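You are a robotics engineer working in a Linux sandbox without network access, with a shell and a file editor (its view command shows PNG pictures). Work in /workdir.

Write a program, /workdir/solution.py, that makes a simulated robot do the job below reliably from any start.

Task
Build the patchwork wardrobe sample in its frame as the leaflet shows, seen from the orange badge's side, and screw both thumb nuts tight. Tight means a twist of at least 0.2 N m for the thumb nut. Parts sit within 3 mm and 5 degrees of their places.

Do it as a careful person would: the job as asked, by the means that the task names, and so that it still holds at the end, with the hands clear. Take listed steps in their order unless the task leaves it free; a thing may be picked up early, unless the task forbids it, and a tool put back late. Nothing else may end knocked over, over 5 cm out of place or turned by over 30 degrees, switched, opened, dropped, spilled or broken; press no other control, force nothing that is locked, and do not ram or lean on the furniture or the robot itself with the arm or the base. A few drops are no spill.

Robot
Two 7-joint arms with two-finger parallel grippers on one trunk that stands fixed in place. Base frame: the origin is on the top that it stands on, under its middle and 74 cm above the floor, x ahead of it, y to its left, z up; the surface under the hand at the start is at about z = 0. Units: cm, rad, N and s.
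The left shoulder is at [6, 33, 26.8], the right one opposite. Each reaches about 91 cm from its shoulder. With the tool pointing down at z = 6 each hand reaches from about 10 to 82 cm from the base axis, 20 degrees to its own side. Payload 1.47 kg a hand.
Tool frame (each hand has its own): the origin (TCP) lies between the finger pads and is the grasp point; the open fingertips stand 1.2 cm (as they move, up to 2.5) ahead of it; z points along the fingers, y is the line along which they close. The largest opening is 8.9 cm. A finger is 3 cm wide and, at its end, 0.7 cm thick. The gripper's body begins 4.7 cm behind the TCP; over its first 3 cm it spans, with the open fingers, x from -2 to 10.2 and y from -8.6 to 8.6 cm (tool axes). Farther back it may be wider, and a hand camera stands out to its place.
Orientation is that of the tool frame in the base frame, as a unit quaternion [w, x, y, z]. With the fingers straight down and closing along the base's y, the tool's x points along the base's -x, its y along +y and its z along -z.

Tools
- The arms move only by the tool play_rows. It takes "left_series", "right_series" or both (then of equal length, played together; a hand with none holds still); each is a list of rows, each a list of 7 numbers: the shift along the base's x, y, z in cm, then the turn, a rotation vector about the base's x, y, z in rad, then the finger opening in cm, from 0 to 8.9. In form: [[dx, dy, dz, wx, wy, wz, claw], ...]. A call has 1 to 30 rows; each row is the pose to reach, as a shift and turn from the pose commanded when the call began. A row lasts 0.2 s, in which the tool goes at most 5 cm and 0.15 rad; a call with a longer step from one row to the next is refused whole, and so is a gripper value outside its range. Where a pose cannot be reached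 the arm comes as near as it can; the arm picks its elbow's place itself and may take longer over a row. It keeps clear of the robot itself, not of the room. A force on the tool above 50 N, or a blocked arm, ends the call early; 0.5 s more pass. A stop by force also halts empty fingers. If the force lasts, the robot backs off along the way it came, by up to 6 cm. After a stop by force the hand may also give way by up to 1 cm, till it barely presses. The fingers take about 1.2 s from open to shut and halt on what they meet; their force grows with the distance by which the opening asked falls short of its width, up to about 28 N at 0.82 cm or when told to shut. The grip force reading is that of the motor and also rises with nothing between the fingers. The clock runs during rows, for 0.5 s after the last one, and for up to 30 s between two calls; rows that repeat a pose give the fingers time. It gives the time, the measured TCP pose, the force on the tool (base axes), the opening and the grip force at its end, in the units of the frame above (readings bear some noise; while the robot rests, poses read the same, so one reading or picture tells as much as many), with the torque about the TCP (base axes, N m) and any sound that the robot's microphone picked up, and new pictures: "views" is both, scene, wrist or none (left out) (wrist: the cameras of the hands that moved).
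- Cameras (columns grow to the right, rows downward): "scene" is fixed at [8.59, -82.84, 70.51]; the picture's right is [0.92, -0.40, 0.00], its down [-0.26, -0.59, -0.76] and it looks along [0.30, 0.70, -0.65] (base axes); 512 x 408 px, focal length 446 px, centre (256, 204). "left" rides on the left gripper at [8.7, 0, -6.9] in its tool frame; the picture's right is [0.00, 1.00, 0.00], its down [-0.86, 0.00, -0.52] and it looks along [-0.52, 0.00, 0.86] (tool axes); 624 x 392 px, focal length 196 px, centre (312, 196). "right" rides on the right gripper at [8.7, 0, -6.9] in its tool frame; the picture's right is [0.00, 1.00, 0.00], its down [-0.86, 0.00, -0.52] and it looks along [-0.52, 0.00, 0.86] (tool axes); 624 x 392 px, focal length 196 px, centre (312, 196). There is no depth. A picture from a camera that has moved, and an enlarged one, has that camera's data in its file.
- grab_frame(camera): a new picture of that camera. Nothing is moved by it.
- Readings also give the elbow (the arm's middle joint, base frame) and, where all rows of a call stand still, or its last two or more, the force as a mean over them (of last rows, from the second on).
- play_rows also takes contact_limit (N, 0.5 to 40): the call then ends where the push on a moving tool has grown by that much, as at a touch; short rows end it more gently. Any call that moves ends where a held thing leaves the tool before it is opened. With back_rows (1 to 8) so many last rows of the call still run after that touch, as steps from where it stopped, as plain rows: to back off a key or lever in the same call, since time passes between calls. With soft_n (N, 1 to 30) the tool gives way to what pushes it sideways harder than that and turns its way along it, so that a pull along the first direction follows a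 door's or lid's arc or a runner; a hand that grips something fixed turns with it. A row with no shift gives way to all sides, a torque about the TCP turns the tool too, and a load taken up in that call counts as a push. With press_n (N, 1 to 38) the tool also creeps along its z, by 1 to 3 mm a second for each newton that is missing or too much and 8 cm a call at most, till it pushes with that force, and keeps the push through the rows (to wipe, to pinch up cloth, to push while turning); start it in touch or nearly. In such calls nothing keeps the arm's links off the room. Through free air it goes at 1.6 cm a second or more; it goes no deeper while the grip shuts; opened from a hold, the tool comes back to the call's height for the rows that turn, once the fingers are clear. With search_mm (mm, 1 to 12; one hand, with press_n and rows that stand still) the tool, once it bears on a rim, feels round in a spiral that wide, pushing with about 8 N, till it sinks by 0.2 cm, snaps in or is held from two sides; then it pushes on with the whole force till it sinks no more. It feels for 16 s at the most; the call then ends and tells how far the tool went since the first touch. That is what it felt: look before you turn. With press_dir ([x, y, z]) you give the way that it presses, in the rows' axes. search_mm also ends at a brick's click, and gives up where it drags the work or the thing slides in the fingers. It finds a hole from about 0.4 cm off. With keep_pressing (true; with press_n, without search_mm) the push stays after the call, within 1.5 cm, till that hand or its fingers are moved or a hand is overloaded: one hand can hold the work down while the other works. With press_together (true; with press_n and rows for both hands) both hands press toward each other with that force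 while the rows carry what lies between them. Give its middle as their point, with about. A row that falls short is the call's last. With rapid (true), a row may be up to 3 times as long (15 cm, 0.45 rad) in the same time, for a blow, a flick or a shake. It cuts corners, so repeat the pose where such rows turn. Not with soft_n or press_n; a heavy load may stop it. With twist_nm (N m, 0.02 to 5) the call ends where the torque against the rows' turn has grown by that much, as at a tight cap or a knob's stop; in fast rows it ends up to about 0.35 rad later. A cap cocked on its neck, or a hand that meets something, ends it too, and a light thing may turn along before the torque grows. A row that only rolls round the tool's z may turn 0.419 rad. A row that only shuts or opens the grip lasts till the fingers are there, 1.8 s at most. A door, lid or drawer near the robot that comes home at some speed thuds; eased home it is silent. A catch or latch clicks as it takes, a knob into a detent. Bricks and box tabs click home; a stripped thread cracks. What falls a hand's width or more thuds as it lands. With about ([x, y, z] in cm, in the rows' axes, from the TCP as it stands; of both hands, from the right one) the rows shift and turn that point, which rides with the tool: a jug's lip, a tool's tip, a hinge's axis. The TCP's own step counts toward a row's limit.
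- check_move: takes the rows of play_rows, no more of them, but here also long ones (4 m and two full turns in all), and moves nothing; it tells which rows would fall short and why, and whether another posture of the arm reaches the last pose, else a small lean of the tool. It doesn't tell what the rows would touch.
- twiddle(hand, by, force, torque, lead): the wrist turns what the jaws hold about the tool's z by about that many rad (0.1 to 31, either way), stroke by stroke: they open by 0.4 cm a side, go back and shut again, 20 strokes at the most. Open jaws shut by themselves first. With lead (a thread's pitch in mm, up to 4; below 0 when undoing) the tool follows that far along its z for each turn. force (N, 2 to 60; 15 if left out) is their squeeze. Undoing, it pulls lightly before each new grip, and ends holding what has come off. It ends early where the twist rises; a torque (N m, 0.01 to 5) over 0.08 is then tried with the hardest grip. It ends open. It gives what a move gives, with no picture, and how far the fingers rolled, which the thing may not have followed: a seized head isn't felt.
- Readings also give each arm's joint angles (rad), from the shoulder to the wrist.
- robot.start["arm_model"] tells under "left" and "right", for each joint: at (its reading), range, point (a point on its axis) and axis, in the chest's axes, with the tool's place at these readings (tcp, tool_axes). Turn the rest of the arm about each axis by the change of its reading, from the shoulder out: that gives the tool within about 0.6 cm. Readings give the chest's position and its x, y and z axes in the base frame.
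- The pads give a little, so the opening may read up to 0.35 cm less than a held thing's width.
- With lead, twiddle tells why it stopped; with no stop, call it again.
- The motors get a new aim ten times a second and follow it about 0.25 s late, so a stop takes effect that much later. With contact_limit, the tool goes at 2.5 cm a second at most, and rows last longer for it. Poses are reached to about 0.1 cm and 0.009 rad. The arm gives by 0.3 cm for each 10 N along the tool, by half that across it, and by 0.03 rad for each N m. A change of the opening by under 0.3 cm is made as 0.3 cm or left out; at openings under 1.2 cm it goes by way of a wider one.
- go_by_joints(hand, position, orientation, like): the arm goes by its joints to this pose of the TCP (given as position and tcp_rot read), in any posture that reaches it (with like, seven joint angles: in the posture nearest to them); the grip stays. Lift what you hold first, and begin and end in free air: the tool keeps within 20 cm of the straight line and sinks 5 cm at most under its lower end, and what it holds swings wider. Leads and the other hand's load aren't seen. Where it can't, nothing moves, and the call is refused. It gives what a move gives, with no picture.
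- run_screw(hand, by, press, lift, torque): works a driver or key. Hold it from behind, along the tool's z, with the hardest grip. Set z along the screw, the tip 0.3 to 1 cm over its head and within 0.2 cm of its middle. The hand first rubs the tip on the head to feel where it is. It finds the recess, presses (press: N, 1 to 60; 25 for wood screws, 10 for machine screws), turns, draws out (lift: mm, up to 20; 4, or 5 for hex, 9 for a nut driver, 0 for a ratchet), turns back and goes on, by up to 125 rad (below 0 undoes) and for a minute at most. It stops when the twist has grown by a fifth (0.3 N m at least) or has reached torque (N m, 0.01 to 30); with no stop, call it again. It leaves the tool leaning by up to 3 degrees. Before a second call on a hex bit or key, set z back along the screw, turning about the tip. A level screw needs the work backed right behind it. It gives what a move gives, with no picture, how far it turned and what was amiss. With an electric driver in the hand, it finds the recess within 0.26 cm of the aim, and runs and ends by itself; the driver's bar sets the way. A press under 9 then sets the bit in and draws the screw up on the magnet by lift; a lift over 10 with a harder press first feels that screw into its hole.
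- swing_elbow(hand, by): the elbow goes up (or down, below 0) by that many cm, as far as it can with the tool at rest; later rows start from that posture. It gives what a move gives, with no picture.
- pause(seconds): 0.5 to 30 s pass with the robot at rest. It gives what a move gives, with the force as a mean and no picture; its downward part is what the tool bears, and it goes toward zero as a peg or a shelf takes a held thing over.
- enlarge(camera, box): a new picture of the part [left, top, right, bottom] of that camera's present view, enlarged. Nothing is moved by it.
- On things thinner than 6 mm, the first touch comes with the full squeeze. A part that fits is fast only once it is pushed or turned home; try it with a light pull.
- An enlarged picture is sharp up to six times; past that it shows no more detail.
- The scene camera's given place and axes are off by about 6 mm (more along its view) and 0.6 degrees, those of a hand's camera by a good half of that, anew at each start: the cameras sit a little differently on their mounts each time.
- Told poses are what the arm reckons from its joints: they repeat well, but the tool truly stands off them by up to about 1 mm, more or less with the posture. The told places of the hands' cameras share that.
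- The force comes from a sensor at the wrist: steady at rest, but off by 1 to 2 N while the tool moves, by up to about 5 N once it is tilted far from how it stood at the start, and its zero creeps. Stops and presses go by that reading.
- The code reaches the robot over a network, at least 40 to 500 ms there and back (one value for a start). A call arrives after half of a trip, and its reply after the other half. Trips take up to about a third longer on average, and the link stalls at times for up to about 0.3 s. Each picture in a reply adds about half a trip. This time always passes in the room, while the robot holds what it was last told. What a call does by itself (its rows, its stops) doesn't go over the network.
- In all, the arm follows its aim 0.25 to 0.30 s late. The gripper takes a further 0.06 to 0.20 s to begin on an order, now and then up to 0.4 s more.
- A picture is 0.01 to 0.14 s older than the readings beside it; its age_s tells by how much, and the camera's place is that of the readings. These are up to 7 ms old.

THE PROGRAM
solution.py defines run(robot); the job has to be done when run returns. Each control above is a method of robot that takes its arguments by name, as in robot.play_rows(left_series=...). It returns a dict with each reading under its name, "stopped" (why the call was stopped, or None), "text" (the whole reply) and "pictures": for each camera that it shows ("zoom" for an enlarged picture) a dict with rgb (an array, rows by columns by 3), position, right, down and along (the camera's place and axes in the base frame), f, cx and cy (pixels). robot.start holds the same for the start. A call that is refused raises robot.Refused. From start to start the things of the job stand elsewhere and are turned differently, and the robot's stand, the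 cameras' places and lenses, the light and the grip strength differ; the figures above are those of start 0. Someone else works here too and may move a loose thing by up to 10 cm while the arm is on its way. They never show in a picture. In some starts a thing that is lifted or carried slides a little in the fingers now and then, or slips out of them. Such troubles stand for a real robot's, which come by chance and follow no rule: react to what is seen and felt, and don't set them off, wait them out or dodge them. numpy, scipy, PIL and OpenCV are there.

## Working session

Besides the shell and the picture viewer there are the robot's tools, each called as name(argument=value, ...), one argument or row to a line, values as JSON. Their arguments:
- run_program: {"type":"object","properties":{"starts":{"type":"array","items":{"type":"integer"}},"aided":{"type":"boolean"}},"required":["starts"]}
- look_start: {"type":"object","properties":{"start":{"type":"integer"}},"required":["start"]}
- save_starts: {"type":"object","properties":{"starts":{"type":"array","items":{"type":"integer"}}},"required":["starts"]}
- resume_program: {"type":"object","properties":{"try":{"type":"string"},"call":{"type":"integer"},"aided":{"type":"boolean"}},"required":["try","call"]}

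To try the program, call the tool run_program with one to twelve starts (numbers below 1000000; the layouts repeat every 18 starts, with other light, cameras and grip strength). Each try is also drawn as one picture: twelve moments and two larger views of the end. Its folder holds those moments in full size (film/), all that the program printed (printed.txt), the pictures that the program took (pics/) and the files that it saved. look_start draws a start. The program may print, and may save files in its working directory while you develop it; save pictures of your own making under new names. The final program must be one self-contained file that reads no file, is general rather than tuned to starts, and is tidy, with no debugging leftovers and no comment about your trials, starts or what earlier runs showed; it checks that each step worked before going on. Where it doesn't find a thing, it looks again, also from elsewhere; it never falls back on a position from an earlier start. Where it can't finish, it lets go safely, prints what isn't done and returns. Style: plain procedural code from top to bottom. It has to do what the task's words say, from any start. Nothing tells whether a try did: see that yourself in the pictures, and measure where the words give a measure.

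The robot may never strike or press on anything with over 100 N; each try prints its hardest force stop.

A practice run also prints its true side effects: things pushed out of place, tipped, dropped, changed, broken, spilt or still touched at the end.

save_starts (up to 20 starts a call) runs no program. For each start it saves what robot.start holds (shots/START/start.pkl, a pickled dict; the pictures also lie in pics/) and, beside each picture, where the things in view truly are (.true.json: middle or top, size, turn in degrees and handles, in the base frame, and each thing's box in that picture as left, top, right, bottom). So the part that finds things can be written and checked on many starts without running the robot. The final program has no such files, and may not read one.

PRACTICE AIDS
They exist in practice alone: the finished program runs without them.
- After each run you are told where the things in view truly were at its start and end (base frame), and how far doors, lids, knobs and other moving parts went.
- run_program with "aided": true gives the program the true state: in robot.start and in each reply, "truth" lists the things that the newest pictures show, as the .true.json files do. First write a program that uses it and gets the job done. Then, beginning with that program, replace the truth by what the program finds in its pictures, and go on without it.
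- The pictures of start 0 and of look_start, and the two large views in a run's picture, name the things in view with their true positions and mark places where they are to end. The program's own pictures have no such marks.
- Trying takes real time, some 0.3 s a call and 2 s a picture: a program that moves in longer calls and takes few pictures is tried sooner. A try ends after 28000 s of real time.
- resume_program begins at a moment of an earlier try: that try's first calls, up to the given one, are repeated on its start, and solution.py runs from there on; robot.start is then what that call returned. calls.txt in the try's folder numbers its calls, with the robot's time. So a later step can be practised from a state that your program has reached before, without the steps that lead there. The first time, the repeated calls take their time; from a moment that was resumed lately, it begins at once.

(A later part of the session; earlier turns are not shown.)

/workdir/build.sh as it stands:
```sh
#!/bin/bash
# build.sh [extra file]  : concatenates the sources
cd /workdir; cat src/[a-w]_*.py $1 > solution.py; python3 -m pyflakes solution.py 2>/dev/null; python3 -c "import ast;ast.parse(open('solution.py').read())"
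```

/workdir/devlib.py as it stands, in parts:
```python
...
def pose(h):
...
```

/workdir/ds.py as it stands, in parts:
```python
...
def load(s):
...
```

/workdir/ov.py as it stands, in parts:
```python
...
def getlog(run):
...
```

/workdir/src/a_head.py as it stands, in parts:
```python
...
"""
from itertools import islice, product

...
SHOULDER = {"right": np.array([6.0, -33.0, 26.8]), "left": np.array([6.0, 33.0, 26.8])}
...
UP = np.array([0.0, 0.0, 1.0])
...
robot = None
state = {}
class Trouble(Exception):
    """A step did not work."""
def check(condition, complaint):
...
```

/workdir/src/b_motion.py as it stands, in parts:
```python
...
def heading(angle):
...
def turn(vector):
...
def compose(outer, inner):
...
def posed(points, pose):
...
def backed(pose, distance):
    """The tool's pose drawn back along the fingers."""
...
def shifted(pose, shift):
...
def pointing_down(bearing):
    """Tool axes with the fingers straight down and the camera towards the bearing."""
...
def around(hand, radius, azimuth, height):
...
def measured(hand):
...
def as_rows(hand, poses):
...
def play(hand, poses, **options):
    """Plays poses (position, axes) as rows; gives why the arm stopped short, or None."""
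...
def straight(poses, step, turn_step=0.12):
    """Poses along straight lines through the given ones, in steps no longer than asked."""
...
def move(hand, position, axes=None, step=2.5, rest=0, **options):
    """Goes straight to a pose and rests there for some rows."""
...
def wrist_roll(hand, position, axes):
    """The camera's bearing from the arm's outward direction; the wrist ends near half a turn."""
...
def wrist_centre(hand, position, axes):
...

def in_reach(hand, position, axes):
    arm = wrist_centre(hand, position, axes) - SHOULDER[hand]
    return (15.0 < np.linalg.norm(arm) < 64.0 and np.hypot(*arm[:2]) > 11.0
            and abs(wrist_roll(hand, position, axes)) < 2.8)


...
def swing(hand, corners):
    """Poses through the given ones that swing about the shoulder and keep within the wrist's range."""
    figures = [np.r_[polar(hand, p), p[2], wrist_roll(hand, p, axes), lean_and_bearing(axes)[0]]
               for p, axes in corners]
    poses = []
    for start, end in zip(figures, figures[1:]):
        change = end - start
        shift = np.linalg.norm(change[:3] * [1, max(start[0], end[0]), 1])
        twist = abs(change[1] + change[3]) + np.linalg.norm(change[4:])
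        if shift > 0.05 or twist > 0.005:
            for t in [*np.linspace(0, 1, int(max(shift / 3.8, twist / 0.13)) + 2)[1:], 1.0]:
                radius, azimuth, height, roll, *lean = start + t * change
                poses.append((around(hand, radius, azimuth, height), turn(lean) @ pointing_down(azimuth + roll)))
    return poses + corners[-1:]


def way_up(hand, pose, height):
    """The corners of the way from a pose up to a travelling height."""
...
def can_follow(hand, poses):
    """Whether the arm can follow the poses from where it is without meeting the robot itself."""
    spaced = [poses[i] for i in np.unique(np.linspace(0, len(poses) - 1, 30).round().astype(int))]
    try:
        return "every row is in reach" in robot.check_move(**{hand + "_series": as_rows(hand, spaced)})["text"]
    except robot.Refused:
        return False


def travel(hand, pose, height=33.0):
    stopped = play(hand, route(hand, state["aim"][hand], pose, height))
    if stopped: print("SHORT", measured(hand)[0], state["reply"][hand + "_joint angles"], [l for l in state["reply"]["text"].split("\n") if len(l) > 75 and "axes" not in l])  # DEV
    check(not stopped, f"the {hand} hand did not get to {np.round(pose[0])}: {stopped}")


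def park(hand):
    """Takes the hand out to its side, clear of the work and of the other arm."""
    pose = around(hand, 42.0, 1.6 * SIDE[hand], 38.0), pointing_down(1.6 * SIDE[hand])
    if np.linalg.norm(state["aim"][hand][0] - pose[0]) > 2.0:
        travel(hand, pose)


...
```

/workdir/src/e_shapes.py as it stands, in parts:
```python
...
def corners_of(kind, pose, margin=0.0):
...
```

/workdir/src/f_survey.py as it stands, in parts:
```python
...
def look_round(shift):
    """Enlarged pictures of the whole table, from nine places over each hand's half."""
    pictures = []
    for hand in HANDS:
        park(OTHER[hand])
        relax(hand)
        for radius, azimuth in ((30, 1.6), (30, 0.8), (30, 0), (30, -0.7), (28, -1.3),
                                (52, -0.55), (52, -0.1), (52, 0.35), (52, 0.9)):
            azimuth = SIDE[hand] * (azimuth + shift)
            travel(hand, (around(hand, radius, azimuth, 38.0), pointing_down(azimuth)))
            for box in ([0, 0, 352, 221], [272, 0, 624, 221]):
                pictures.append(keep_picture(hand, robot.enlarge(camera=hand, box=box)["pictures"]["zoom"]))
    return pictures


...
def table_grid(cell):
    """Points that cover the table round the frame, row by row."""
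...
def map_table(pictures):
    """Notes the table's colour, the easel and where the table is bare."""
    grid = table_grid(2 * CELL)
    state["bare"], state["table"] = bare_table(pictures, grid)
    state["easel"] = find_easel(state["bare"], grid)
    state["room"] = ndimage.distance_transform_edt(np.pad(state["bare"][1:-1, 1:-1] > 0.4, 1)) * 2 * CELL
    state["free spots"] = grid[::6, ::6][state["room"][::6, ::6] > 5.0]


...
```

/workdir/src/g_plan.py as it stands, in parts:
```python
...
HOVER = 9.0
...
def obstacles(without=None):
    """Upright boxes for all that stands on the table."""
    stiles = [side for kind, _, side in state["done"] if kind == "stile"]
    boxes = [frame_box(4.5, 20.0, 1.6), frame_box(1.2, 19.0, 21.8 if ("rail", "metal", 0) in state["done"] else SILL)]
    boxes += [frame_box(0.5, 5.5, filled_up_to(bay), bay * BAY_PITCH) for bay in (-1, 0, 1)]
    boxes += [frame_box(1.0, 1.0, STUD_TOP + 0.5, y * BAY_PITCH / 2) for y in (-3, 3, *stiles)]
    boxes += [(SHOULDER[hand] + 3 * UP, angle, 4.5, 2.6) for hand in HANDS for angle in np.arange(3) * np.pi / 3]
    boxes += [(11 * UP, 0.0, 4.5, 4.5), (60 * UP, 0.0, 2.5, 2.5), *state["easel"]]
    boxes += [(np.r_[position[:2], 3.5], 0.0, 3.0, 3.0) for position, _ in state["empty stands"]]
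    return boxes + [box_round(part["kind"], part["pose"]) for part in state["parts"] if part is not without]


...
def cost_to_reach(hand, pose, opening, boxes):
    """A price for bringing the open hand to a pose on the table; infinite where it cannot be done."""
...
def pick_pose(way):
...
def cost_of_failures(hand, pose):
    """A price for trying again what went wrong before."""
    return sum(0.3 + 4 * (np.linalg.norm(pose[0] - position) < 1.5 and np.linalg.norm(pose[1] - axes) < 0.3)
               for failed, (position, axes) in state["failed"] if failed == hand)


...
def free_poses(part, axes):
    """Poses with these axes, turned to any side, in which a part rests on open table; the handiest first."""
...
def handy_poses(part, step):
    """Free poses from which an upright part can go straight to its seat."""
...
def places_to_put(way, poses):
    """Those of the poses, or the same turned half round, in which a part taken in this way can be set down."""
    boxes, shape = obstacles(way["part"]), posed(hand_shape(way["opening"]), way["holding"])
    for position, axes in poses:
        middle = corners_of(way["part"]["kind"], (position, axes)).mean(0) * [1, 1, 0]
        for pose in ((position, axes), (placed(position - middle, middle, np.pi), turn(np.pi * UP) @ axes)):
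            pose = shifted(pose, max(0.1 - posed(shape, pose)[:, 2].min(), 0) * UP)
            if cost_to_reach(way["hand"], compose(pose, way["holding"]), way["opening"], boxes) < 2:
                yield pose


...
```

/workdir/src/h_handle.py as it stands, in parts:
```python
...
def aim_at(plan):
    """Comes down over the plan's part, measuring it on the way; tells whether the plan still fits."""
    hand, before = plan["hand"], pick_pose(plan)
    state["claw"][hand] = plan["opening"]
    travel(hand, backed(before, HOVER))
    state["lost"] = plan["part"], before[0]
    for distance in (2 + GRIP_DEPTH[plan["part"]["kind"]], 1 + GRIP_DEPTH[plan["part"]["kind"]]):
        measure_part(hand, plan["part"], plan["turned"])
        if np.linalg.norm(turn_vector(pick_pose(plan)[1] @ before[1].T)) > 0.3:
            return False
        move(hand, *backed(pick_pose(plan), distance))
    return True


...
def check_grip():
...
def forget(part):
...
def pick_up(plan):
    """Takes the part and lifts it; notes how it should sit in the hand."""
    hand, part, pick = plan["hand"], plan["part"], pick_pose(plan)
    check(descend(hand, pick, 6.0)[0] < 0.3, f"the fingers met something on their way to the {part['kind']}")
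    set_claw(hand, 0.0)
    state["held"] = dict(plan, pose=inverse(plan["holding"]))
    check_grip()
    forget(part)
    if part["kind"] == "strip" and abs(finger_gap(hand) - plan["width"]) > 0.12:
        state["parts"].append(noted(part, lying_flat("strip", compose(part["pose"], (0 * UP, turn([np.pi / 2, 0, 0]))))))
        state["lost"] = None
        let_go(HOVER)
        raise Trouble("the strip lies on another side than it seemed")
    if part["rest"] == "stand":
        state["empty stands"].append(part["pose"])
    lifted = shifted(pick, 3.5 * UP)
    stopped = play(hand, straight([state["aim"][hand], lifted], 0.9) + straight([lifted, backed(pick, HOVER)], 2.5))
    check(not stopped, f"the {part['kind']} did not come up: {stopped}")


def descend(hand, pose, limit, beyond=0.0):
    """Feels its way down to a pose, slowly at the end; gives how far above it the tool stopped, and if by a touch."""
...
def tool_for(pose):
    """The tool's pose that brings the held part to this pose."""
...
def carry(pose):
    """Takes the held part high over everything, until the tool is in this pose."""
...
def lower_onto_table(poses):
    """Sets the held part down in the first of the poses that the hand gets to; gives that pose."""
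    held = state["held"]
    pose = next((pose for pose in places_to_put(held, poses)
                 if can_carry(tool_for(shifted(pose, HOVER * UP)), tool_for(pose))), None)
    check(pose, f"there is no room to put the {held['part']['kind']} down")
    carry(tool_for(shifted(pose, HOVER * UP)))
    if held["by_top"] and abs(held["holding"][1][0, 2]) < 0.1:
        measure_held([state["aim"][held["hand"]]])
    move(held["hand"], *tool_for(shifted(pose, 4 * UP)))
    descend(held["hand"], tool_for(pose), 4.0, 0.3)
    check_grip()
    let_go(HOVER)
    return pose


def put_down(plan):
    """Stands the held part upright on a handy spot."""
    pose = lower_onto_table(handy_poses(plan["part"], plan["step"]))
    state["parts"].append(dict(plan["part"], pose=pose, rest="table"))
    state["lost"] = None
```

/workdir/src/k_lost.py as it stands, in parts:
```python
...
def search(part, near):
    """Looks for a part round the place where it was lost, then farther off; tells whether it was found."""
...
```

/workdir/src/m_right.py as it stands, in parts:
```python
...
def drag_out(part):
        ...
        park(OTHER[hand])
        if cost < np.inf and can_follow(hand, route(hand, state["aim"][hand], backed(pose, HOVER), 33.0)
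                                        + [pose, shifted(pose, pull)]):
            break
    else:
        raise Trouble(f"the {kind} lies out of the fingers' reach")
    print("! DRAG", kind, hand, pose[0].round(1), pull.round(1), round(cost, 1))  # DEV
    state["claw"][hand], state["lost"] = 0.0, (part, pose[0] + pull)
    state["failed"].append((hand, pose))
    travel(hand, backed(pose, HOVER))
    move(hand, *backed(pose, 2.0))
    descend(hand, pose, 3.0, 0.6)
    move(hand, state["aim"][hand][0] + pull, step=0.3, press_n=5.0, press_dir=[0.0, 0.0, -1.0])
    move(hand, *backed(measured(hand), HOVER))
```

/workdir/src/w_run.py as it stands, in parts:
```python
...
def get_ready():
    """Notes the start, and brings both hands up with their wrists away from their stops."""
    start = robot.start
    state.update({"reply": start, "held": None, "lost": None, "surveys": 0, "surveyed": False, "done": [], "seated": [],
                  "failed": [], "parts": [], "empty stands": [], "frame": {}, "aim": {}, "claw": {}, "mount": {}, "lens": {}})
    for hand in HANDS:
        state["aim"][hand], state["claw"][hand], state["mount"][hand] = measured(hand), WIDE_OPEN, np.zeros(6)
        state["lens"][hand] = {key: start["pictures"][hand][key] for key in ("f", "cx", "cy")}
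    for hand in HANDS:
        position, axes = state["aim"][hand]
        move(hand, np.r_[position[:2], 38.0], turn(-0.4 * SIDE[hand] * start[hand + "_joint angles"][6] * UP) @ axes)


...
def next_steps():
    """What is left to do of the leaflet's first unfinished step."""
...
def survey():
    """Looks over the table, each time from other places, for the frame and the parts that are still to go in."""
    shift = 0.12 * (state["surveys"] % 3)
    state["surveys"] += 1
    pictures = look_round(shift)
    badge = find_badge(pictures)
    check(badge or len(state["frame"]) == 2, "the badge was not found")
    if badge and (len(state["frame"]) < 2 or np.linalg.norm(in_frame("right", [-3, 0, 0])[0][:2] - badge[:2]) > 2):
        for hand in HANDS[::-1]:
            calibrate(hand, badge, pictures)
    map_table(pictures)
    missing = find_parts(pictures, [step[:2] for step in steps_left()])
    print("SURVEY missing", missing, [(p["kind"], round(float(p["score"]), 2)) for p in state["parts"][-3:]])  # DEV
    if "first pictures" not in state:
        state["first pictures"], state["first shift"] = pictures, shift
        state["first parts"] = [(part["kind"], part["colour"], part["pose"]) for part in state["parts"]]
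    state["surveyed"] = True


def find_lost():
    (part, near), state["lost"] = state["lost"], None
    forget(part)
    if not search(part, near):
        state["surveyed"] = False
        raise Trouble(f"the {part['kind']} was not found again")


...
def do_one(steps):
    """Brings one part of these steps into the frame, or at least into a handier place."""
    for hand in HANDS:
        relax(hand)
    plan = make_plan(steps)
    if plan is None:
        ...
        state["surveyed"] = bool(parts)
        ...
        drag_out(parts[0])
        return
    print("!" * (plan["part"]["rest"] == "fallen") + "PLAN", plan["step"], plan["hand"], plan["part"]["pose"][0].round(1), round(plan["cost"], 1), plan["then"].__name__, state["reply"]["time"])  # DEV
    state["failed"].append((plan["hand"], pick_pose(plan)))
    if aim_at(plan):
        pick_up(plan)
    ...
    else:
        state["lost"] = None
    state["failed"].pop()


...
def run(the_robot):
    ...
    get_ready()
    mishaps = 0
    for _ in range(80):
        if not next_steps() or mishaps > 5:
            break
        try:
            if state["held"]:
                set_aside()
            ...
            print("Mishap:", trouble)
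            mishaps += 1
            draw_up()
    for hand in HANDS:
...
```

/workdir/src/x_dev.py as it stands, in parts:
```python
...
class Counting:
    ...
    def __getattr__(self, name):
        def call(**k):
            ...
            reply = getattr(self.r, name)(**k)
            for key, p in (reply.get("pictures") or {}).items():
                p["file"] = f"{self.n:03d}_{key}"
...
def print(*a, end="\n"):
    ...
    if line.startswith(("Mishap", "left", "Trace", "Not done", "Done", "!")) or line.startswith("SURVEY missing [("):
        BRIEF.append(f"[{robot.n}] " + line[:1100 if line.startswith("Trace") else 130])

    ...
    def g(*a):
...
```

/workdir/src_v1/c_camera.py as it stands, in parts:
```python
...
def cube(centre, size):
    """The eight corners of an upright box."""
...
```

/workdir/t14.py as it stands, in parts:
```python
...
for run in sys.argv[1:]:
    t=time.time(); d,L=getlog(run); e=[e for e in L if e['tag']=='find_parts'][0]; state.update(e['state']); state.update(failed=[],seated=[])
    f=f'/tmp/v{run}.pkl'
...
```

View /workdir/runs/023_start63/film.png

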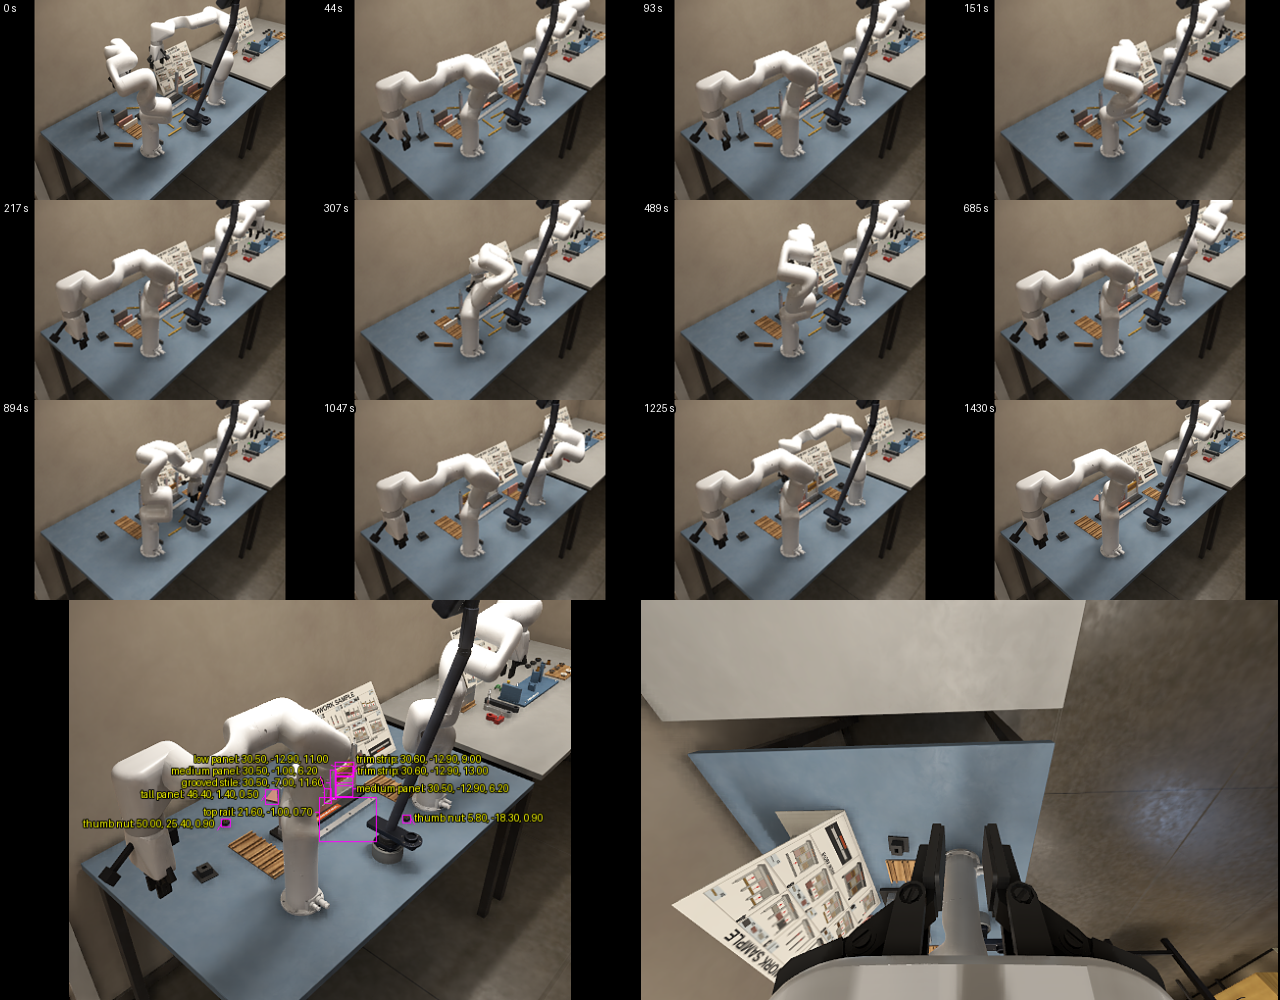

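```bash
cd /workdir; python3 - <<'E'
from ov import *
for r,lo,hi in (('023_start61',545,570),('023_start63',670,690)):
    d,L=getlog(r)
    for e in L:
        if lo<=e['call']<=hi and e['tag']!='step':
            R=e['state']['reply']; h=e['args'][0] if e['tag']=='measure_part' else (e['state']['held'] or {}).get('hand')
            if h: print(r,e['call'],e['tag'],h,R[h+'_position'],'elbow',R[h+'_elbow'],R[h+'_joint angles'])
for d in sorted(glob.glob('runs/02[23]*')):
    L=pickle.load(open(d+'/log.pkl','rb')); e=[e for e in L if e['tag']=='find_parts'][0]; state.update(e['state'])
    b=ndimage.binary_opening(state['bare']>0.5,np.ones((5,5))); g=table_grid(.5)
    print(d[5:],state['frame']['right'][0].round(1),round(state['frame']['right'][1],2),'bare x max',g[b][:,0].max(),'y',g[b][:,1].min().round(),g[b][:,1].max().round(),'easel',state['easel'][0][0].round(),round(state['easel'][0][1],2))
E
awk -F'[][]' '($2>=668 && $2<=690)' runs/023_start63/dev.txt | cut -c1-200; python3 - <<'E'
import json,glob
for s in range(18):
    for f in glob.glob(f'/workdir/shots/{s}/pics/*scene*.true.json'):
        T=json.load(open(f)); print(s,{k:v for k,v in T.items() if k!='things'} if s==0 else '',[t['name'] for t in T['things']][:20] if s==0 else '')
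        break
    break
E
```

```text
023_start61 553 measure_part right [5.13, 12.09, 11.82] elbow [-9.11, -24.68, 51.0] [-0.197, -0.574, 1.698, 2.225, 0.712, 0.97, 2.248]
023_start61 555 measure_part right [5.05, 11.95, 5.65] elbow [-6.5, -21.7, 51.41] [-0.452, -0.501, 2.037, 2.276, 0.682, 0.75, 2.279]
023_start61 563 measure_held right [19.94, 1.22, 11.7] elbow [34.6, -38.49, 32.69] [-0.367, 1.414, 1.827, 2.442, -1.276, 1.613, 0.534]
023_start63 673 measure_part left [19.18, 25.78, 11.06] elbow [-1.19, 34.7, 55.59] [0.237, -0.429, 0.014, 2.827, 0.173, 1.323, 0.197]
023_start63 675 measure_part left [16.22, 25.74, 6.23] elbow [0.4, 34.3, 56.03] [0.26, -0.372, 0.035, 2.964, 0.225, 1.133, 0.188]
022_start57 [40.5 -5.8  0. ] 0.0 bare x max 78.0 y -70.0 58.0 easel [ 66. -47.   5.] 0.02
022_start60 [40.3 -5.9  0. ] 0.0 bare x max 78.0 y -70.0 58.0 easel [ 61. -43.   5.] -0.14
022_start61 [ 40.5 -11.    0. ] 0.0 bare x max 78.0 y -75.0 53.0 easel [ 64. -44.   5.] 0.02
023_start57 [40.5 -5.8  0. ] 0.0 bare x max 78.0 y -70.0 58.0 easel [ 66. -47.   5.] 0.02
023_start61 [ 40.5 -11.    0. ] 0.0 bare x max 78.0 y -75.0 53.0 easel [ 64. -44.   5.] 0.02
023_start63 [30.5 -0.9  0. ] 0.0 bare x max 68.0 y -65.0 63.0 easel [ 46. -33.   5.] -0.06
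023_start64 [40.4 -1.1  0. ] 0.0 bare x max 78.0 y -65.0 62.0 easel [ 65. -42.   5.] -0.02
[671] PLAN ('low', 'dark', 0) left [ 9.2 25.4  2.8] 2.9 put_down 1096.1
[674] PART low [ 0.25 -0.01  0.02  0.02] [0.98 0.85] table
[676] PART low [ 0.07  0.02  0.02 -0.  ] [1.   0.69] table
[678]   down -0.03 [ 0.01 -0.06] [-0.2, -1.7, 0.7] None
[685]   down 1.24 [0.03 0.03] [0.2, -0.8, 1.0] stopped in row 8 (left hand): the arm was blocked (forearm on somethin
0 {'time_s': 0.0} ['grooved stile', 'grooved stile', 'tall panel', 'trim strip', 'medium panel', 'trim strip', 'low panel', 'medium panel', 'trim strip', 'tall panel', 'trim strip', 'low panel', 'medium panel', 'trim strip', 'low panel', 'tall panel']
```

```bash
cd /workdir; awk -F'[][]' '($2>=686 && $2<=700)' runs/023_start63/dev.txt | cut -c1-200; python3 - <<'E'
from ov import *
def ideal(hand,pose):
    wrist = wrist_centre(hand, *pose); span = np.linalg.norm(wrist - SHOULDER[hand]); way = (wrist - SHOULDER[hand]) / span
    along = np.clip((span ** 2 + 29.8 ** 2 - 35.1 ** 2) / (2 * span), -29.8, 29.8)
    above = (UP - way * way[2]) / np.hypot(*way[:2])
    return SHOULDER[hand] + along * way + np.sqrt(29.8 ** 2 - along ** 2) * above
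D=[]
for d in sorted(glob.glob('runs/023*')):
    L=pickle.load(open(d+'/log.pkl','rb'))
    for e in L:
        if e['tag'] in('measure_part','measure_held'):
            state.update(e['state']); h=e['args'][0] if e['tag']=='measure_part' else state['held']['hand']
            el=np.array(state['reply'][h+'_elbow']); i=ideal(h,measured(h)); D.append((np.linalg.norm(el-i),i[2]-el[2],d[-2:],e['call'],e['tag'],h,measured(h)[0].round(),el.round(),state['reply'][h+'_joint angles'][:3]))
print(np.percentile([x[0] for x in D],[10,50,75,90,97]).round(1),np.percentile([x[1] for x in D],[10,50,75,90,97]).round(1))
for x in sorted(D,key=lambda x:-x[0])[:14]: print(round(x[0],1),round(x[1],1),*x[2:])
E
```

```text
[693] PLAN ('low', 'dark', 0) right [41.   1.1  2.8] 1.1 set_in 1140.5
[696] PART low [ 0.11  0.08 -0.   -0.  ] [0.88 0.72] table
[698] PART low [-0.01 -0.11  0.04  0.  ] [0.84 0.79] table
[700]   down -0.05 [0.   0.01] [0.5, 0.0, 0.0] None
[ 0.5  3.5  6.7 12.2 23.5] [0.  0.3 0.9 2.2 8.9]
41.0 27.6 61 916 measure_part right [ 16. -18.  11.] [-22. -24.  29.] [-0.119, -1.545, 1.379]
37.6 23.9 61 563 measure_held right [20.  1. 12.] [ 35. -38.  33.] [-0.367, 1.414, 1.827]
27.8 12.9 61 918 measure_part right [ 16. -21.   6.] [-18. -29.  44.] [0.031, -0.993, 1.421]
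27.5 12.4 63 570 measure_part right [11. -4. 12.] [-19. -33.  43.] [0.201, -1.037, 1.178]
27.4 12.7 63 572 measure_part right [11. -4.  6.] [-18. -30.  44.] [0.112, -0.972, 1.424]
25.0 10.0 57 633 measure_part right [11. -5. 13.] [-18. -36.  45.] [0.309, -0.997, 1.058]
24.5 9.5 57 417 measure_part right [11. -5. 15.] [-17. -36.  45.] [0.333, -1.004, 0.998]
23.8 9.7 57 635 measure_part right [11. -5.  7.] [-16. -33.  47.] [0.241, -0.88, 1.279]
23.5 7.6 63 331 measure_held right [20. -2. 33.] [-14. -25.  48.] [-0.194, -0.899, 0.834]
23.5 9.3 57 419 measure_part right [11. -5.  9.] [-16. -34.  47.] [0.288, -0.897, 1.197]
21.5 7.0 61 345 measure_part right [ 28. -40.  15.] [-13. -48.  44.] [0.518, -1.084, -0.777]
20.2 5.9 63 197 measure_held left [21.  0. 31.] [-12.  27.  50.] [-0.094, -0.784, 0.88]
19.8 6.8 61 347 measure_part right [ 29. -40.  10.] [-11. -47.  47.] [0.518, -0.932, -0.946]
19.1 6.6 64 379 measure_part right [12. 12. 13.] [-11. -22.  49.] [-0.314, -0.705, 1.613]
```

```bash
cd /workdir; python3 - <<'E'
def sub(f,a,b):
    s=open(f).read(); assert s.count(a)==1,(f,a,s.count(a)); open(f,'w').write(s.replace(a,b))
f='src/b_motion.py'
sub(f,'''def in_reach(hand, position, axes):
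    arm = wrist_centre(hand, position, axes) - SHOULDER[hand]
    return (15.0 < np.linalg.norm(arm) < 64.0 and np.hypot(*arm[:2]) > 11.0
            and abs(wrist_roll(hand, position, axes)) < 2.8)
''','''def elbow_when_up(hand, pose):
    wrist = wrist_centre(hand, *pose)
    span = np.linalg.norm(wrist - SHOULDER[hand])
    way = (wrist - SHOULDER[hand]) / span
    along = np.clip((span ** 2 + 29.8 ** 2 - 35.1 ** 2) / (2 * span), -29.8, 29.8)
    above = (UP - way * way[2]) / np.hypot(*way[:2])
    return SHOULDER[hand] + along * way + np.sqrt(29.8 ** 2 - along ** 2) * above


def beyond_table(hand, pose):
    """How far the hand, or what it holds, juts out past the table's far edge toward the wall."""
    points = np.concatenate([cube([2.8, 0, -8], [15.2, 10.4, 8]), cube([0, 0, -25], [9, 9, 0])])
    if state["held"] and state["held"]["hand"] == hand:
        points = np.concatenate([points, corners_of(state["held"]["part"]["kind"], state["held"]["pose"])])
    return posed(points, pose)[:, 0].max() - state["far edge"]


def in_reach(hand, position, axes):
    arm = wrist_centre(hand, position, axes) - SHOULDER[hand]
    return (15.0 < np.linalg.norm(arm) < 64.0 and np.hypot(*arm[:2]) > 11.0
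            and abs(wrist_roll(hand, position, axes)) < 2.8 and beyond_table(hand, (position, axes)) < 0.5)
''')
sub(f,'''    poses = []
    for start, end in zip(figures''','''    poses = corners[:1]
    for start, end in zip(figures''')
sub(f,'''                poses.append((around(hand, radius, azimuth, height), turn(lean) @ pointing_down(azimuth + roll)))
    return poses + corners[-1:]
''','''                pose = around(hand, radius, azimuth, height), turn(lean) @ pointing_down(azimuth + roll)
                poses.append(shifted(pose, -max(beyond_table(hand, pose) - 0.5, 0) * heading(0)))
    return straight(poses + corners[-1:], 4.8, 0.145)
''')
sub(f,'''    try:
        return "every row is in reach" in robot.check_move(**{hand + "_series": as_rows(hand, spaced)})["text"]
    except robot.Refused:
        return False
''','''    try:
        text = robot.check_move(**{hand + "_series": as_rows(hand, spaced)})["text"]
    except robot.Refused as refusal:
        text = str(refusal)
    if "every row is in reach" not in text: print("CANNOT", poses[-1][0].round(), state["reply"][hand + "_joint angles"], text[:330])  # DEV
    return "every row is in reach" in text
''')
s=open(f).read(); a=s.index('def travel'); b=s.index('def park')
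s=s[:a]+'''def raise_elbow(hand):
    """Swings the elbow back up where it has sunk sideways toward the work."""
    sunk = elbow_when_up(hand, measured(hand))[2] - state["reply"][hand + "_elbow"][2]
    if sunk > 4.0:
        print("ELBOW", hand, round(sunk), state["reply"][hand + "_joint angles"], end=" ")  # DEV
        state["reply"] = robot.swing_elbow(hand=hand, by=float(sunk - 0.5))
        print(round(elbow_when_up(hand, measured(hand))[2] - state["reply"][hand + "_elbow"][2]), state["reply"][hand + "_joint angles"], state["reply"]["stopped"], np.round(measured(hand)[0] - state["aim"][hand][0], 2))  # DEV


def travel(hand, pose, height=33.0):
    """Goes up to a travelling height, across, and down to a pose."""
    down = way_up(hand, pose, height)[::-1]
    for corners in [way_up(hand, state["aim"][hand], height) + down[:1]] + [down] * (len(down) > 1):
        stopped = play(hand, swing(hand, [state["aim"][hand]] + corners[1:]))
        if stopped: print("SHORT", measured(hand)[0], state["reply"][hand + "_joint angles"], [l for l in state["reply"]["text"].split("\\n") if len(l) > 75 and "axes" not in l])  # DEV
        check(not stopped, f"the {hand} hand did not get to {np.round(pose[0])}: {stopped}")
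        raise_elbow(hand)


'''+s[b:]
open(f,'w').write(s)

f='src/f_survey.py'
sub(f,'(52, -0.55), (52, -0.1), (52, 0.35), (52, 0.9)','(52, -0.55), (51, -0.1), (52, 0.35), (52, 0.9)')
sub(f,'''    """Notes the table's colour, the easel and where the table is bare."""''','''    """Notes the table's colour and far edge, the easel, and where the table is bare."""''')
sub(f,'''    state["free spots"] =''','''    state["far edge"] = grid[ndimage.binary_opening(state["bare"] > 0.5, np.ones((9, 9)))][:, 0].max()
    state["free spots"] =''')

f='src/g_plan.py'
sub(f,'''    wrist = wrist_centre(hand, *pose)
    span = np.linalg.norm(wrist - SHOULDER[hand])
    way = (wrist - SHOULDER[hand]) / span
    along = np.clip((span ** 2 + 29.8 ** 2 - 35.1 ** 2) / (2 * span), -29.8, 29.8)
    above = (UP - way * way[2]) / np.hypot(*way[:2])
    elbow = SHOULDER[hand] + along * way + np.sqrt(29.8 ** 2 - along ** 2) * above
''','''    elbow, wrist = elbow_when_up(hand, pose), wrist_centre(hand, *pose)
''')
sub(f,'''(60 * UP, 0.0, 2.5, 2.5), *state["easel"]]
''','''(60 * UP, 0.0, 2.5, 2.5), *state["easel"]]
    boxes += [(np.array([state["far edge"] + 11.5, 0, 90]), 0.0, 10.0, 150.0)]
''')
sub(f,'''            if cost_to_reach(way["hand"], compose(pose, way["holding"]), way["opening"], boxes) < 2:
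''','''            tool = compose(pose, way["holding"])
            if cost_of_failures(way["hand"], tool) < 4 and cost_to_reach(way["hand"], tool, way["opening"], boxes) < 2:
''')
sub(f,'''    return sum(0.3 + 4 * (np.linalg.norm(pose[0] - position) < 1.5 and np.linalg.norm(pose[1] - axes) < 0.3)
               for failed, (position, axes) in state["failed"] if failed == hand)
''','''    same = [np.linalg.norm(pose[0] - position) < 1.5 and np.linalg.norm(pose[1] - axes) < 0.3
            for failed, (position, axes) in state["failed"] if failed == hand]
    return 0.3 * bool(same) + 4 * sum(same)
''')

f='src/h_handle.py'
sub(f,'''        move(hand, *backed(pick_pose(plan), distance))
''','''        stopped = move(hand, *backed(pick_pose(plan), distance), contact_limit=8.0)
        check(not stopped, f"the hand met something on its way to the {plan['part']['kind']}")
''')
sub(f,'''    carry(tool_for(shifted(pose, HOVER * UP)))
    if held''','''    state["trying"] = held["hand"], tool_for(pose)
    carry(tool_for(shifted(pose, HOVER * UP)))
    if held''')
sub(f,'''    move(held["hand"], *tool_for(shifted(pose, 4 * UP)))
    descend(held["hand"], tool_for(pose), 4.0, 0.3)
    check_grip()
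''','''    stopped = move(held["hand"], *tool_for(shifted(pose, 4 * UP)), contact_limit=6.0)
    check(not stopped and descend(held["hand"], tool_for(pose), 4.0, 0.3)[0] < 1.0, "the way down to the table is blocked")
    check_grip()
''')
sub(f,'''    pose = lower_onto_table(handy_poses(plan["part"], plan["step"]))''','''    pose = lower_onto_table(chain(handy_poses(plan["part"], plan["step"]), free_poses(plan["part"], np.eye(3))))''')
sub('src/a_head.py','import islice','import chain, islice')
sub('src/m_right.py','''    state["failed"].append((hand, pose))
''','''    state["failed"].append((hand, pose))
''')
sub('src/i_build.py','''    state["lost"] = None
''','''    state.update(lost=None, failed=[], mishaps=0)
''')

f='src/w_run.py'
sub(f,'''"failed": [], "parts": []''','''"failed": [], "trying": None, "mishaps": 0, "far edge": 99.0,
                  "parts": []''')
sub(f,'''    (part, near), state["lost"] = state["lost"], None
    forget(part)
    if not search(part, near):
        state["surveyed"] = False
        raise Trouble(f"the {part['kind']} was not found again")
''','''    part, near = state["lost"]
    forget(part)
    state["surveyed"] = search(part, near)
    state["lost"] = None
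    check(state["surveyed"], f"the {part['kind']} was not found again")
''')
sub(f,'''    state["failed"].append((plan["hand"], pick_pose(plan)))
''','''    state["trying"] = plan["hand"], pick_pose(plan)
''')
sub(f,'''    state["failed"].pop()
''','')
sub(f,'''    mishaps = 0
    for _ in range(80):
        if not next_steps() or mishaps > 5:
            break
        try:
''','''    for _ in range(120):
        if not next_steps() or state["mishaps"] > 8:
            break
        state["trying"] = None
        try:
''')
sub(f,'''            mishaps += 1
''','''            state["mishaps"] += 1
            state["failed"] += [state["trying"]] * bool(state["trying"])
''')
f='src/x_dev.py'
sub(f,'''            for key, p in''','''            why = reply.get("stopped") or ""
            if "limit at" in why or "blocked" in why:
                h = k.get("hand") or ("left" if "left_series" in k else "right")
                print("!HIT", [f.name for f in traceback.extract_stack()[-6:-1]][::-1], h, reply[h + "_position"], why[20:80], reply[h + "_elbow"])
            for key, p in''')
sub(f,'''1100 if line.startswith("Trace") else 130''','''1100 if line.startswith("Trace") else 170 if line.startswith("!HIT") else 100''')
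E
./build.sh src/x_dev.py; sed -i 's/state.update(failed=\[\],seated=\[\])/state.update(failed=[],seated=[],held=None)/; s/'"'"'easel'"'"','"'"'free spots'"'"'/'"'"'far edge'"'"','"'"'easel'"'"','"'"'free spots'"'"'/' t14.py; rm -f /tmp/v0*.pkl; timeout 500 python3 t14.py 023_start63 023_start64 023_start61
```

```text
miss []
start63 spots 245: stL0.7 stR1.0 taL0.9 meL1.3 meR1.2 stR0.8 stR0.9 stL1.0 taL1.6 meL2.1 [low[20. 42.]->[44.  1.] l -0.35 1.8] loR0.8 stL1.1 stR1.4 stL1.6 loR1.3 taL1.4 [low[ 9. 25.]->[41.  1.] r -0.35 1.6] loR1.0 raL1.1 nuL0.7 nuL1.4 26
miss []
start64 spots 328: stL0.7 stR0.7 taL0.9 meL1.1 meL1.2 stR0.8 stR0.8 stL0.8 loR0.8 taR1.1 meR2.4 stL0.9 stR0.9 stR1.8 loL0.8 taR1.0 [low[21. 46.]->[ 26. -17.] l -0.35 1.3] loL0.8 raR2.0 [nut[ 21. -49.]->[17.  4.] r -0.35 1.2] nuR0.7 [nut[22. 38.]->[17.  4.] r 0.35 1.4] nuL0.8 30
miss []
start61 spots 307: stL0.7 stR0.7 taL0.9 meL1.1 meR1.1 stR0.8 stR0.9 stR1.2 loR0.9 taR1.1 meR2.5 stL0.9 stL1.1 stR1.9 taR1.0 loL1.2 [low[18. 38.]->[17.  3.] l -0.35 1.8] loR0.8 raL0.9 nuR0.8 nuL0.9 21
```

```bash
cd /workdir; python3 - <<'E'
def sub(f,a,b):
    s=open(f).read(); assert s.count(a)==1,(f,a,s.count(a)); open(f,'w').write(s.replace(a,b))
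f='src/w_run.py'
sub(f,'''for part in state["parts"]]
    state["surveyed"] = True
''','''for part in state["parts"]]
    elif missing:
        state["lost"] = dict(kind=missing[0][0], colour=missing[0][1]), state["frame"]["right"][0]
    state["surveyed"] = True
''')
E
./build.sh src/x_dev.py
```

```text
(no output)
```

run_program(
  starts=[63,65,67,69,70],
)

```text
start 63: the program ran to its end; ended at 1816 s after 1371 calls; force stops 0; side effects: none; picture: runs/024_start63/film.png
truly, at the start (base frame, cm): grooved stile middle [35.4, 45.4, 10.6], turned -98.0 degrees; grooved stile middle [24.4, -41.7, 10.6], turned -97.0 degrees; tall panel middle [38.7, 27.5, 4.0], turned -90.0 degrees; trim strip middle [10.7, -2.4, 0.6], turned 102.0 degrees; medium panel middle [19.0, -29.6, 2.8], turned -92.0 degrees; medium panel middle [33.9, 27.5, 2.8], turned -90.0 degrees; trim strip middle [5.5, 12.0, 0.6], turned 84.0 degrees; tall panel middle [28.6, -30.0, 4.0], turned -92.0 degrees; trim strip middle [13.7, 9.2, 0.6], turned -7.0 degrees; low panel middle [9.3, 25.4, 1.4], turned 4.0 degrees; medium panel middle [29.1, 27.6, 2.8], turned -90.0 degrees; trim strip middle [15.3, -1.9, 0.6], turned -99.0 degrees; low panel middle [19.9, 41.8, 1.4], turned 40.0 degrees; trim strip middle [42.2, 12.6, 0.6], turned -133.0 degrees; tall panel middle [23.8, -29.8, 4.0], turned -92.0 degrees; top rail middle [21.6, -1.0, 0.7], turned -90.0 degrees
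truly, at the end (base frame, cm): grooved stile middle [30.5, 5.0, 11.6], turned -90.0 degrees; tall panel middle [30.5, 11.0, 7.4], turned -90.0 degrees; trim strip middle [10.5, -2.5, 0.6], turned 98.0 degrees; medium panel middle [19.0, -29.6, 2.8], turned -92.0 degrees; low panel middle [15.8, -56.1, 1.4], turned -77.0 degrees; medium panel middle [30.6, -1.0, 6.2], turned -90.0 degrees; trim strip middle [5.5, 12.0, 0.6], turned 84.0 degrees; tall panel middle [28.6, -30.0, 4.0], turned -92.0 degrees; low panel middle [9.3, 25.4, 1.4], turned 4.0 degrees; medium panel middle [30.5, -12.9, 6.2], turned -90.0 degrees; trim strip middle [11.6, -1.2, 0.5], turned -83.0 degrees; low panel middle [19.9, 41.8, 1.4], turned 40.0 degrees; trim strip middle [43.1, 11.8, 0.5], turned -132.0 degrees; tall panel middle [23.8, -29.8, 4.0], turned -92.0 degrees; top rail middle [21.6, -1.0, 0.7], turned -90.0 degrees; thumb nut middle [50.0, 25.4, 0.9], turned -10.0 degrees
[276] Mishap: the strip is not where it was seen
[353] ! SEARCH strip [13.9 16.3  0.6] [-0.  0.  1.] 0.79
[366] Mishap: the strip did not come up: stopped in row 7 (left hand): the held thing left the tool; the c
[437] ! SEARCH strip [43.1 11.7  0.5] [0. 1. 0.] 0.93
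[481] Mishap: the strip did not come up: stopped in row 7 (left hand): the held thing left the tool; the c
[555] ! SEARCH strip [32.2 -0.4  5.3] [0.01 0.39 0.92] 0.37
[565] ! SEARCH strip [31.2 -3.   0.7] [-0. -0.  1.] 0.48
[575] ! SEARCH strip [31.1 -1.5  0.6] [ 0. -0.  1.] 0.32
[618] Mishap: the strip is not where it was seen
[688] ! SEARCH strip [10.6 -2.5  0.6] [ 0. -0. -1.] 0.85
[710] Mishap: the fingers met something on their way to the strip
[781] ! SEARCH strip [10.6 -2.5  0.6] [ 0. -0. -1.] 0.87
[803] Mishap: the fingers met something on their way to the strip
[875] ! SEARCH strip [10.6 -2.5  0.6] [ 0. -0. -1.] 0.83
[897] Mishap: the fingers met something on their way to the strip
[967] ! SEARCH strip [10.6 -2.5  0.6] [-0.  0. -1.] 0.89
[990] Mishap: the fingers met something on their way to the strip
[1061] ! SEARCH strip [10.5 -2.5  0.6] [ 0. -0. -1.] 0.84
[1087] Mishap: the fingers met something on their way to the strip
[1158] ! SEARCH strip [10.6 -2.5  0.6] [-0. -0.  1.] 0.83
[1180] Mishap: the fingers met something on their way to the strip
[1251] ! SEARCH strip [10.5 -2.5  0.6] [-0. -0.  1.] 0.84
[1274] Mishap: the fingers met something on their way to the strip
[1345] ! SEARCH strip [10.5 -2.5  0.6] [ 0. -0. -1.] 0.84
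[1367] Mishap: the fingers met something on their way to the strip
[1371] left 13 [('strip', 'brass', 1), ('medium', 'brown', 1)]

start 65: the program ran to its end; ended at 1571 s after 776 calls; force stops 0; side effects: none; picture: runs/024_start65/film.png
truly, at the start (base frame, cm): grooved stile middle [34.2, 37.5, 10.6], turned -53.0 degrees; grooved stile middle [32.1, -48.6, 10.6], turned -84.0 degrees; tall panel middle [48.1, 26.4, 4.0], turned -86.0 degrees; trim strip middle [17.9, 0.0, 0.6], turned -89.0 degrees; medium panel middle [28.1, -35.0, 2.8], turned -81.0 degrees; trim strip middle [23.6, 11.6, 0.6], turned 81.0 degrees; low panel middle [11.0, -47.9, 1.4], turned 105.0 degrees; medium panel middle [43.3, 26.0, 2.8], turned -86.0 degrees; tall panel middle [37.6, -33.5, 4.0], turned -81.0 degrees; trim strip middle [11.7, 13.4, 0.6], turned 116.0 degrees; low panel middle [55.3, 13.5, 1.4], turned -18.0 degrees; medium panel middle [38.5, 25.7, 2.8], turned -86.0 degrees; trim strip middle [57.0, 2.6, 0.6], turned 84.0 degrees; low panel middle [16.4, 25.5, 1.4], turned -140.0 degrees; trim strip middle [23.8, -17.1, 0.6], turned -54.0 degrees; tall panel middle [32.9, -34.2, 4.0], turned -81.0 degrees
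truly, at the end (base frame, cm): grooved stile middle [40.5, 0.0, 11.6], turned -90.0 degrees; grooved stile middle [40.5, -12.0, 11.6], turned -90.0 degrees; tall panel middle [40.6, 5.9, 7.4], turned -90.0 degrees; medium panel middle [40.6, 6.0, 14.2], turned -90.0 degrees; trim strip middle [40.6, -5.9, 17.0], turned -90.0 degrees; medium panel middle [40.6, -6.0, 6.2], turned -90.0 degrees; trim strip middle [40.6, -18.0, 9.0], turned -90.0 degrees; tall panel middle [40.6, -5.9, 13.0], turned -90.0 degrees; trim strip middle [40.6, -6.0, 9.0], turned 90.0 degrees; low panel middle [40.6, -5.9, 19.0], turned -90.0 degrees; medium panel middle [40.5, -18.0, 6.2], turned -90.0 degrees; trim strip middle [40.5, 6.0, 17.0], turned 90.0 degrees; low panel middle [40.6, -17.9, 11.0], turned -90.0 degrees; trim strip middle [40.6, -17.9, 13.0], turned 90.0 degrees; tall panel middle [40.5, -17.9, 17.0], turned -90.0 degrees; top rail middle [40.6, -6.0, 21.2], turned -90.0 degrees
[776] left 0 []

start 67: the program ran to its end; ended at 6523 s after 3982 calls; force stops 0; side effects: none; picture: runs/024_start67/film.png
truly, at the start (base frame, cm): grooved stile middle [38.9, 70.4, 10.6], turned -104.0 degrees; grooved stile middle [32.9, -17.1, 10.6], turned -84.0 degrees; tall panel middle [44.5, 53.5, 4.0], turned -93.0 degrees; trim strip middle [23.9, 38.5, 0.6], turned 94.0 degrees; medium panel middle [35.9, -3.8, 2.8], turned -92.0 degrees; trim strip middle [20.0, 25.5, 0.6], turned -133.0 degrees; low panel middle [12.2, 9.3, 1.4], turned -162.0 degrees; medium panel middle [39.7, 53.8, 2.8], turned -93.0 degrees; trim strip middle [14.0, 47.0, 0.6], turned 87.0 degrees; tall panel middle [45.5, -4.1, 4.0], turned -92.0 degrees; trim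 strip middle [52.8, 23.1, 0.6], turned 105.0 degrees; low panel middle [56.0, 47.7, 1.4], turned 110.0 degrees; medium panel middle [34.9, 54.1, 2.8], turned -93.0 degrees; trim strip middle [56.9, 8.9, 0.6], turned -169.0 degrees; low panel middle [9.8, 66.6, 1.4], turned 72.0 degrees; trim strip middle [16.6, -1.9, 0.6], turned -177.0 degrees
truly, at the end (base frame, cm): grooved stile middle [40.5, 30.0, 11.6], turned -90.0 degrees; grooved stile middle [40.5, 18.0, 11.6], turned -90.0 degrees; tall panel middle [25.9, 8.1, 3.4], turned -90.0 degrees; trim strip middle [23.9, 38.5, 0.6], turned 94.0 degrees; medium panel middle [35.9, -3.8, 2.8], turned -92.0 degrees; trim strip middle [20.0, 25.5, 0.6], turned -133.0 degrees; low panel middle [12.2, 9.3, 1.4], turned -162.0 degrees; medium panel middle [40.5, 24.0, 6.2], turned -90.0 degrees; trim strip middle [14.0, 47.0, 0.6], turned 87.0 degrees; tall panel middle [45.5, -4.1, 4.0], turned -92.0 degrees; trim strip middle [52.8, 23.1, 0.6], turned 105.0 degrees; low panel middle [56.0, 47.7, 1.4], turned 110.0 degrees; medium panel middle [40.5, 12.1, 6.2], turned -90.0 degrees; trim strip middle [56.9, 8.9, 0.6], turned -169.0 degrees; low panel middle [9.8, 66.6, 1.4], turned 72.0 degrees; trim strip middle [16.6, -1.9, 0.6], turned -177.0 degrees
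[3982] left 16 [('tall', 'dark', 1), ('strip', 'brass', 1)]

start 69: the program ran to its end; ended at 1772 s after 818 calls; force stops 0; side effects: none; picture: runs/024_start69/film.png
truly, at the start (base frame, cm): grooved stile middle [37.4, 57.7, 10.6], turned -121.0 degrees; grooved stile middle [48.4, -18.0, 10.6], turned -115.0 degrees; tall panel middle [44.9, 44.6, 4.0], turned -89.0 degrees; trim strip middle [19.4, 20.4, 0.6], turned 35.0 degrees; medium panel middle [30.2, -14.0, 2.8], turned -88.0 degrees; trim strip middle [22.3, 11.9, 0.6], turned -9.0 degrees; medium panel middle [40.1, 44.5, 2.8], turned -89.0 degrees; trim strip middle [16.2, 2.9, 0.6], turned 13.0 degrees; tall panel middle [39.8, -13.6, 4.0], turned -88.0 degrees; trim strip middle [25.0, 32.2, 0.6], turned -89.0 degrees; low panel middle [56.0, 45.7, 1.4], turned -95.0 degrees; medium panel middle [35.3, 44.4, 2.8], turned -89.0 degrees; low panel middle [54.1, 33.2, 1.4], turned -74.0 degrees; trim strip middle [52.7, 9.2, 0.6], turned -53.0 degrees; tall panel middle [35.0, -13.8, 4.0], turned -88.0 degrees; top rail middle [31.6, 13.3, 0.7], turned -90.0 degrees
truly, at the end (base frame, cm): grooved stile middle [40.5, 20.0, 11.6], turned 90.0 degrees; grooved stile middle [40.5, 8.1, 11.6], turned -90.0 degrees; tall panel middle [40.5, 26.0, 7.4], turned 90.0 degrees; trim strip middle [40.6, 14.0, 17.0], turned -90.0 degrees; medium panel middle [40.5, 26.0, 14.2], turned -90.0 degrees; trim strip middle [40.5, 26.0, 11.4], turned -90.0 degrees; low panel middle [40.5, 26.0, 19.0], turned -90.0 degrees; medium panel middle [40.5, 14.0, 6.2], turned -90.0 degrees; trim strip middle [40.6, 14.0, 9.0], turned 90.0 degrees; tall panel middle [40.5, 14.0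, 13.0], turned 90.0 degrees; trim strip middle [40.5, 26.0, 17.0], turned -90.0 degrees; low panel middle [40.5, 14.0, 19.0], turned -90.0 degrees; medium panel middle [40.5, 2.1, 6.2], turned -90.0 degrees; trim strip middle [40.5, 2.0, 13.0], turned -90.0 degrees; low panel middle [40.5, 2.0, 11.0], turned 90.0 degrees; trim strip middle [40.5, 2.1, 9.0], turned -90.0 degrees
[229] Mishap: the hand met something on its way to the medium
[299] ! SEARCH medium [40.2 44.6  2.8] [0.   0.01 1.  ] 0.82
[303] !PLAN ('medium', 'red', 0) left [40.2 44.6  5. ] 1.1 set_in 489.5
[818] left 0 []

start 70: the program ran to its end; ended at 1507 s after 742 calls; force stops 0; side effects: none; picture: runs/024_start70/film.png
truly, at the start (base frame, cm): grooved stile middle [40.5, 16.8, 10.6], turned -83.0 degrees; grooved stile middle [36.4, -71.6, 10.6], turned -71.0 degrees; tall panel middle [43.5, 3.0, 4.0], turned -92.0 degrees; medium panel middle [31.4, -59.6, 2.8], turned -79.0 degrees; trim strip middle [13.7, -3.6, 0.6], turned 23.0 degrees; low panel middle [57.7, -32.3, 1.4], turned -179.0 degrees; medium panel middle [38.7, 3.2, 2.8], turned -92.0 degrees; trim strip middle [9.6, -58.0, 0.6], turned -110.0 degrees; tall panel middle [40.8, -57.7, 4.0], turned -79.0 degrees; trim strip middle [50.7, 5.8, 0.6], turned -110.0 degrees; low panel middle [35.0, 25.2, 1.4], turned 10.0 degrees; medium panel middle [33.9, 3.3, 2.8], turned -92.0 degrees; trim strip middle [27.6, -15.2, 0.6], turned -92.0 degrees; low panel middle [19.3, -33.0, 1.4], turned 87.0 degrees; trim strip middle [21.8, -42.5, 0.6], turned 166.0 degrees; tall panel middle [36.1, -58.6, 4.0], turned -79.0 degrees
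truly, at the end (base frame, cm): grooved stile middle [40.5, -20.0, 11.6], turned -90.0 degrees; grooved stile middle [40.5, -31.9, 11.6], turned -90.0 degrees; tall panel middle [40.6, -14.0, 7.4], turned 90.0 degrees; trim strip middle [40.6, -37.9, 13.0], turned 90.0 degrees; medium panel middle [40.5, -14.0, 14.2], turned -90.0 degrees; trim strip middle [40.6, -14.0, 11.4], turned -90.0 degrees; low panel middle [40.5, -14.0, 19.0], turned 90.0 degrees; medium panel middle [40.6, -26.0, 6.2], turned -90.0 degrees; trim strip middle [40.6, -37.9, 9.0], turned 90.0 degrees; tall panel middle [40.6, -26.0, 13.0], turned -90.0 degrees; trim strip middle [40.6, -26.0, 9.0], turned -90.0 degrees; low panel middle [40.6, -26.0, 19.0], turned -90.0 degrees; medium panel middle [40.5, -37.9, 6.2], turned -90.0 degrees; trim strip middle [40.5, -14.1, 17.0], turned -90.0 degrees; low panel middle [40.6, -37.9, 11.0], turned 90.0 degrees; trim strip middle [40.6, -26.0, 17.0], turned 90.0 degrees
[572] Mishap: the tall stuck on its way down
[742] left 0 []
```

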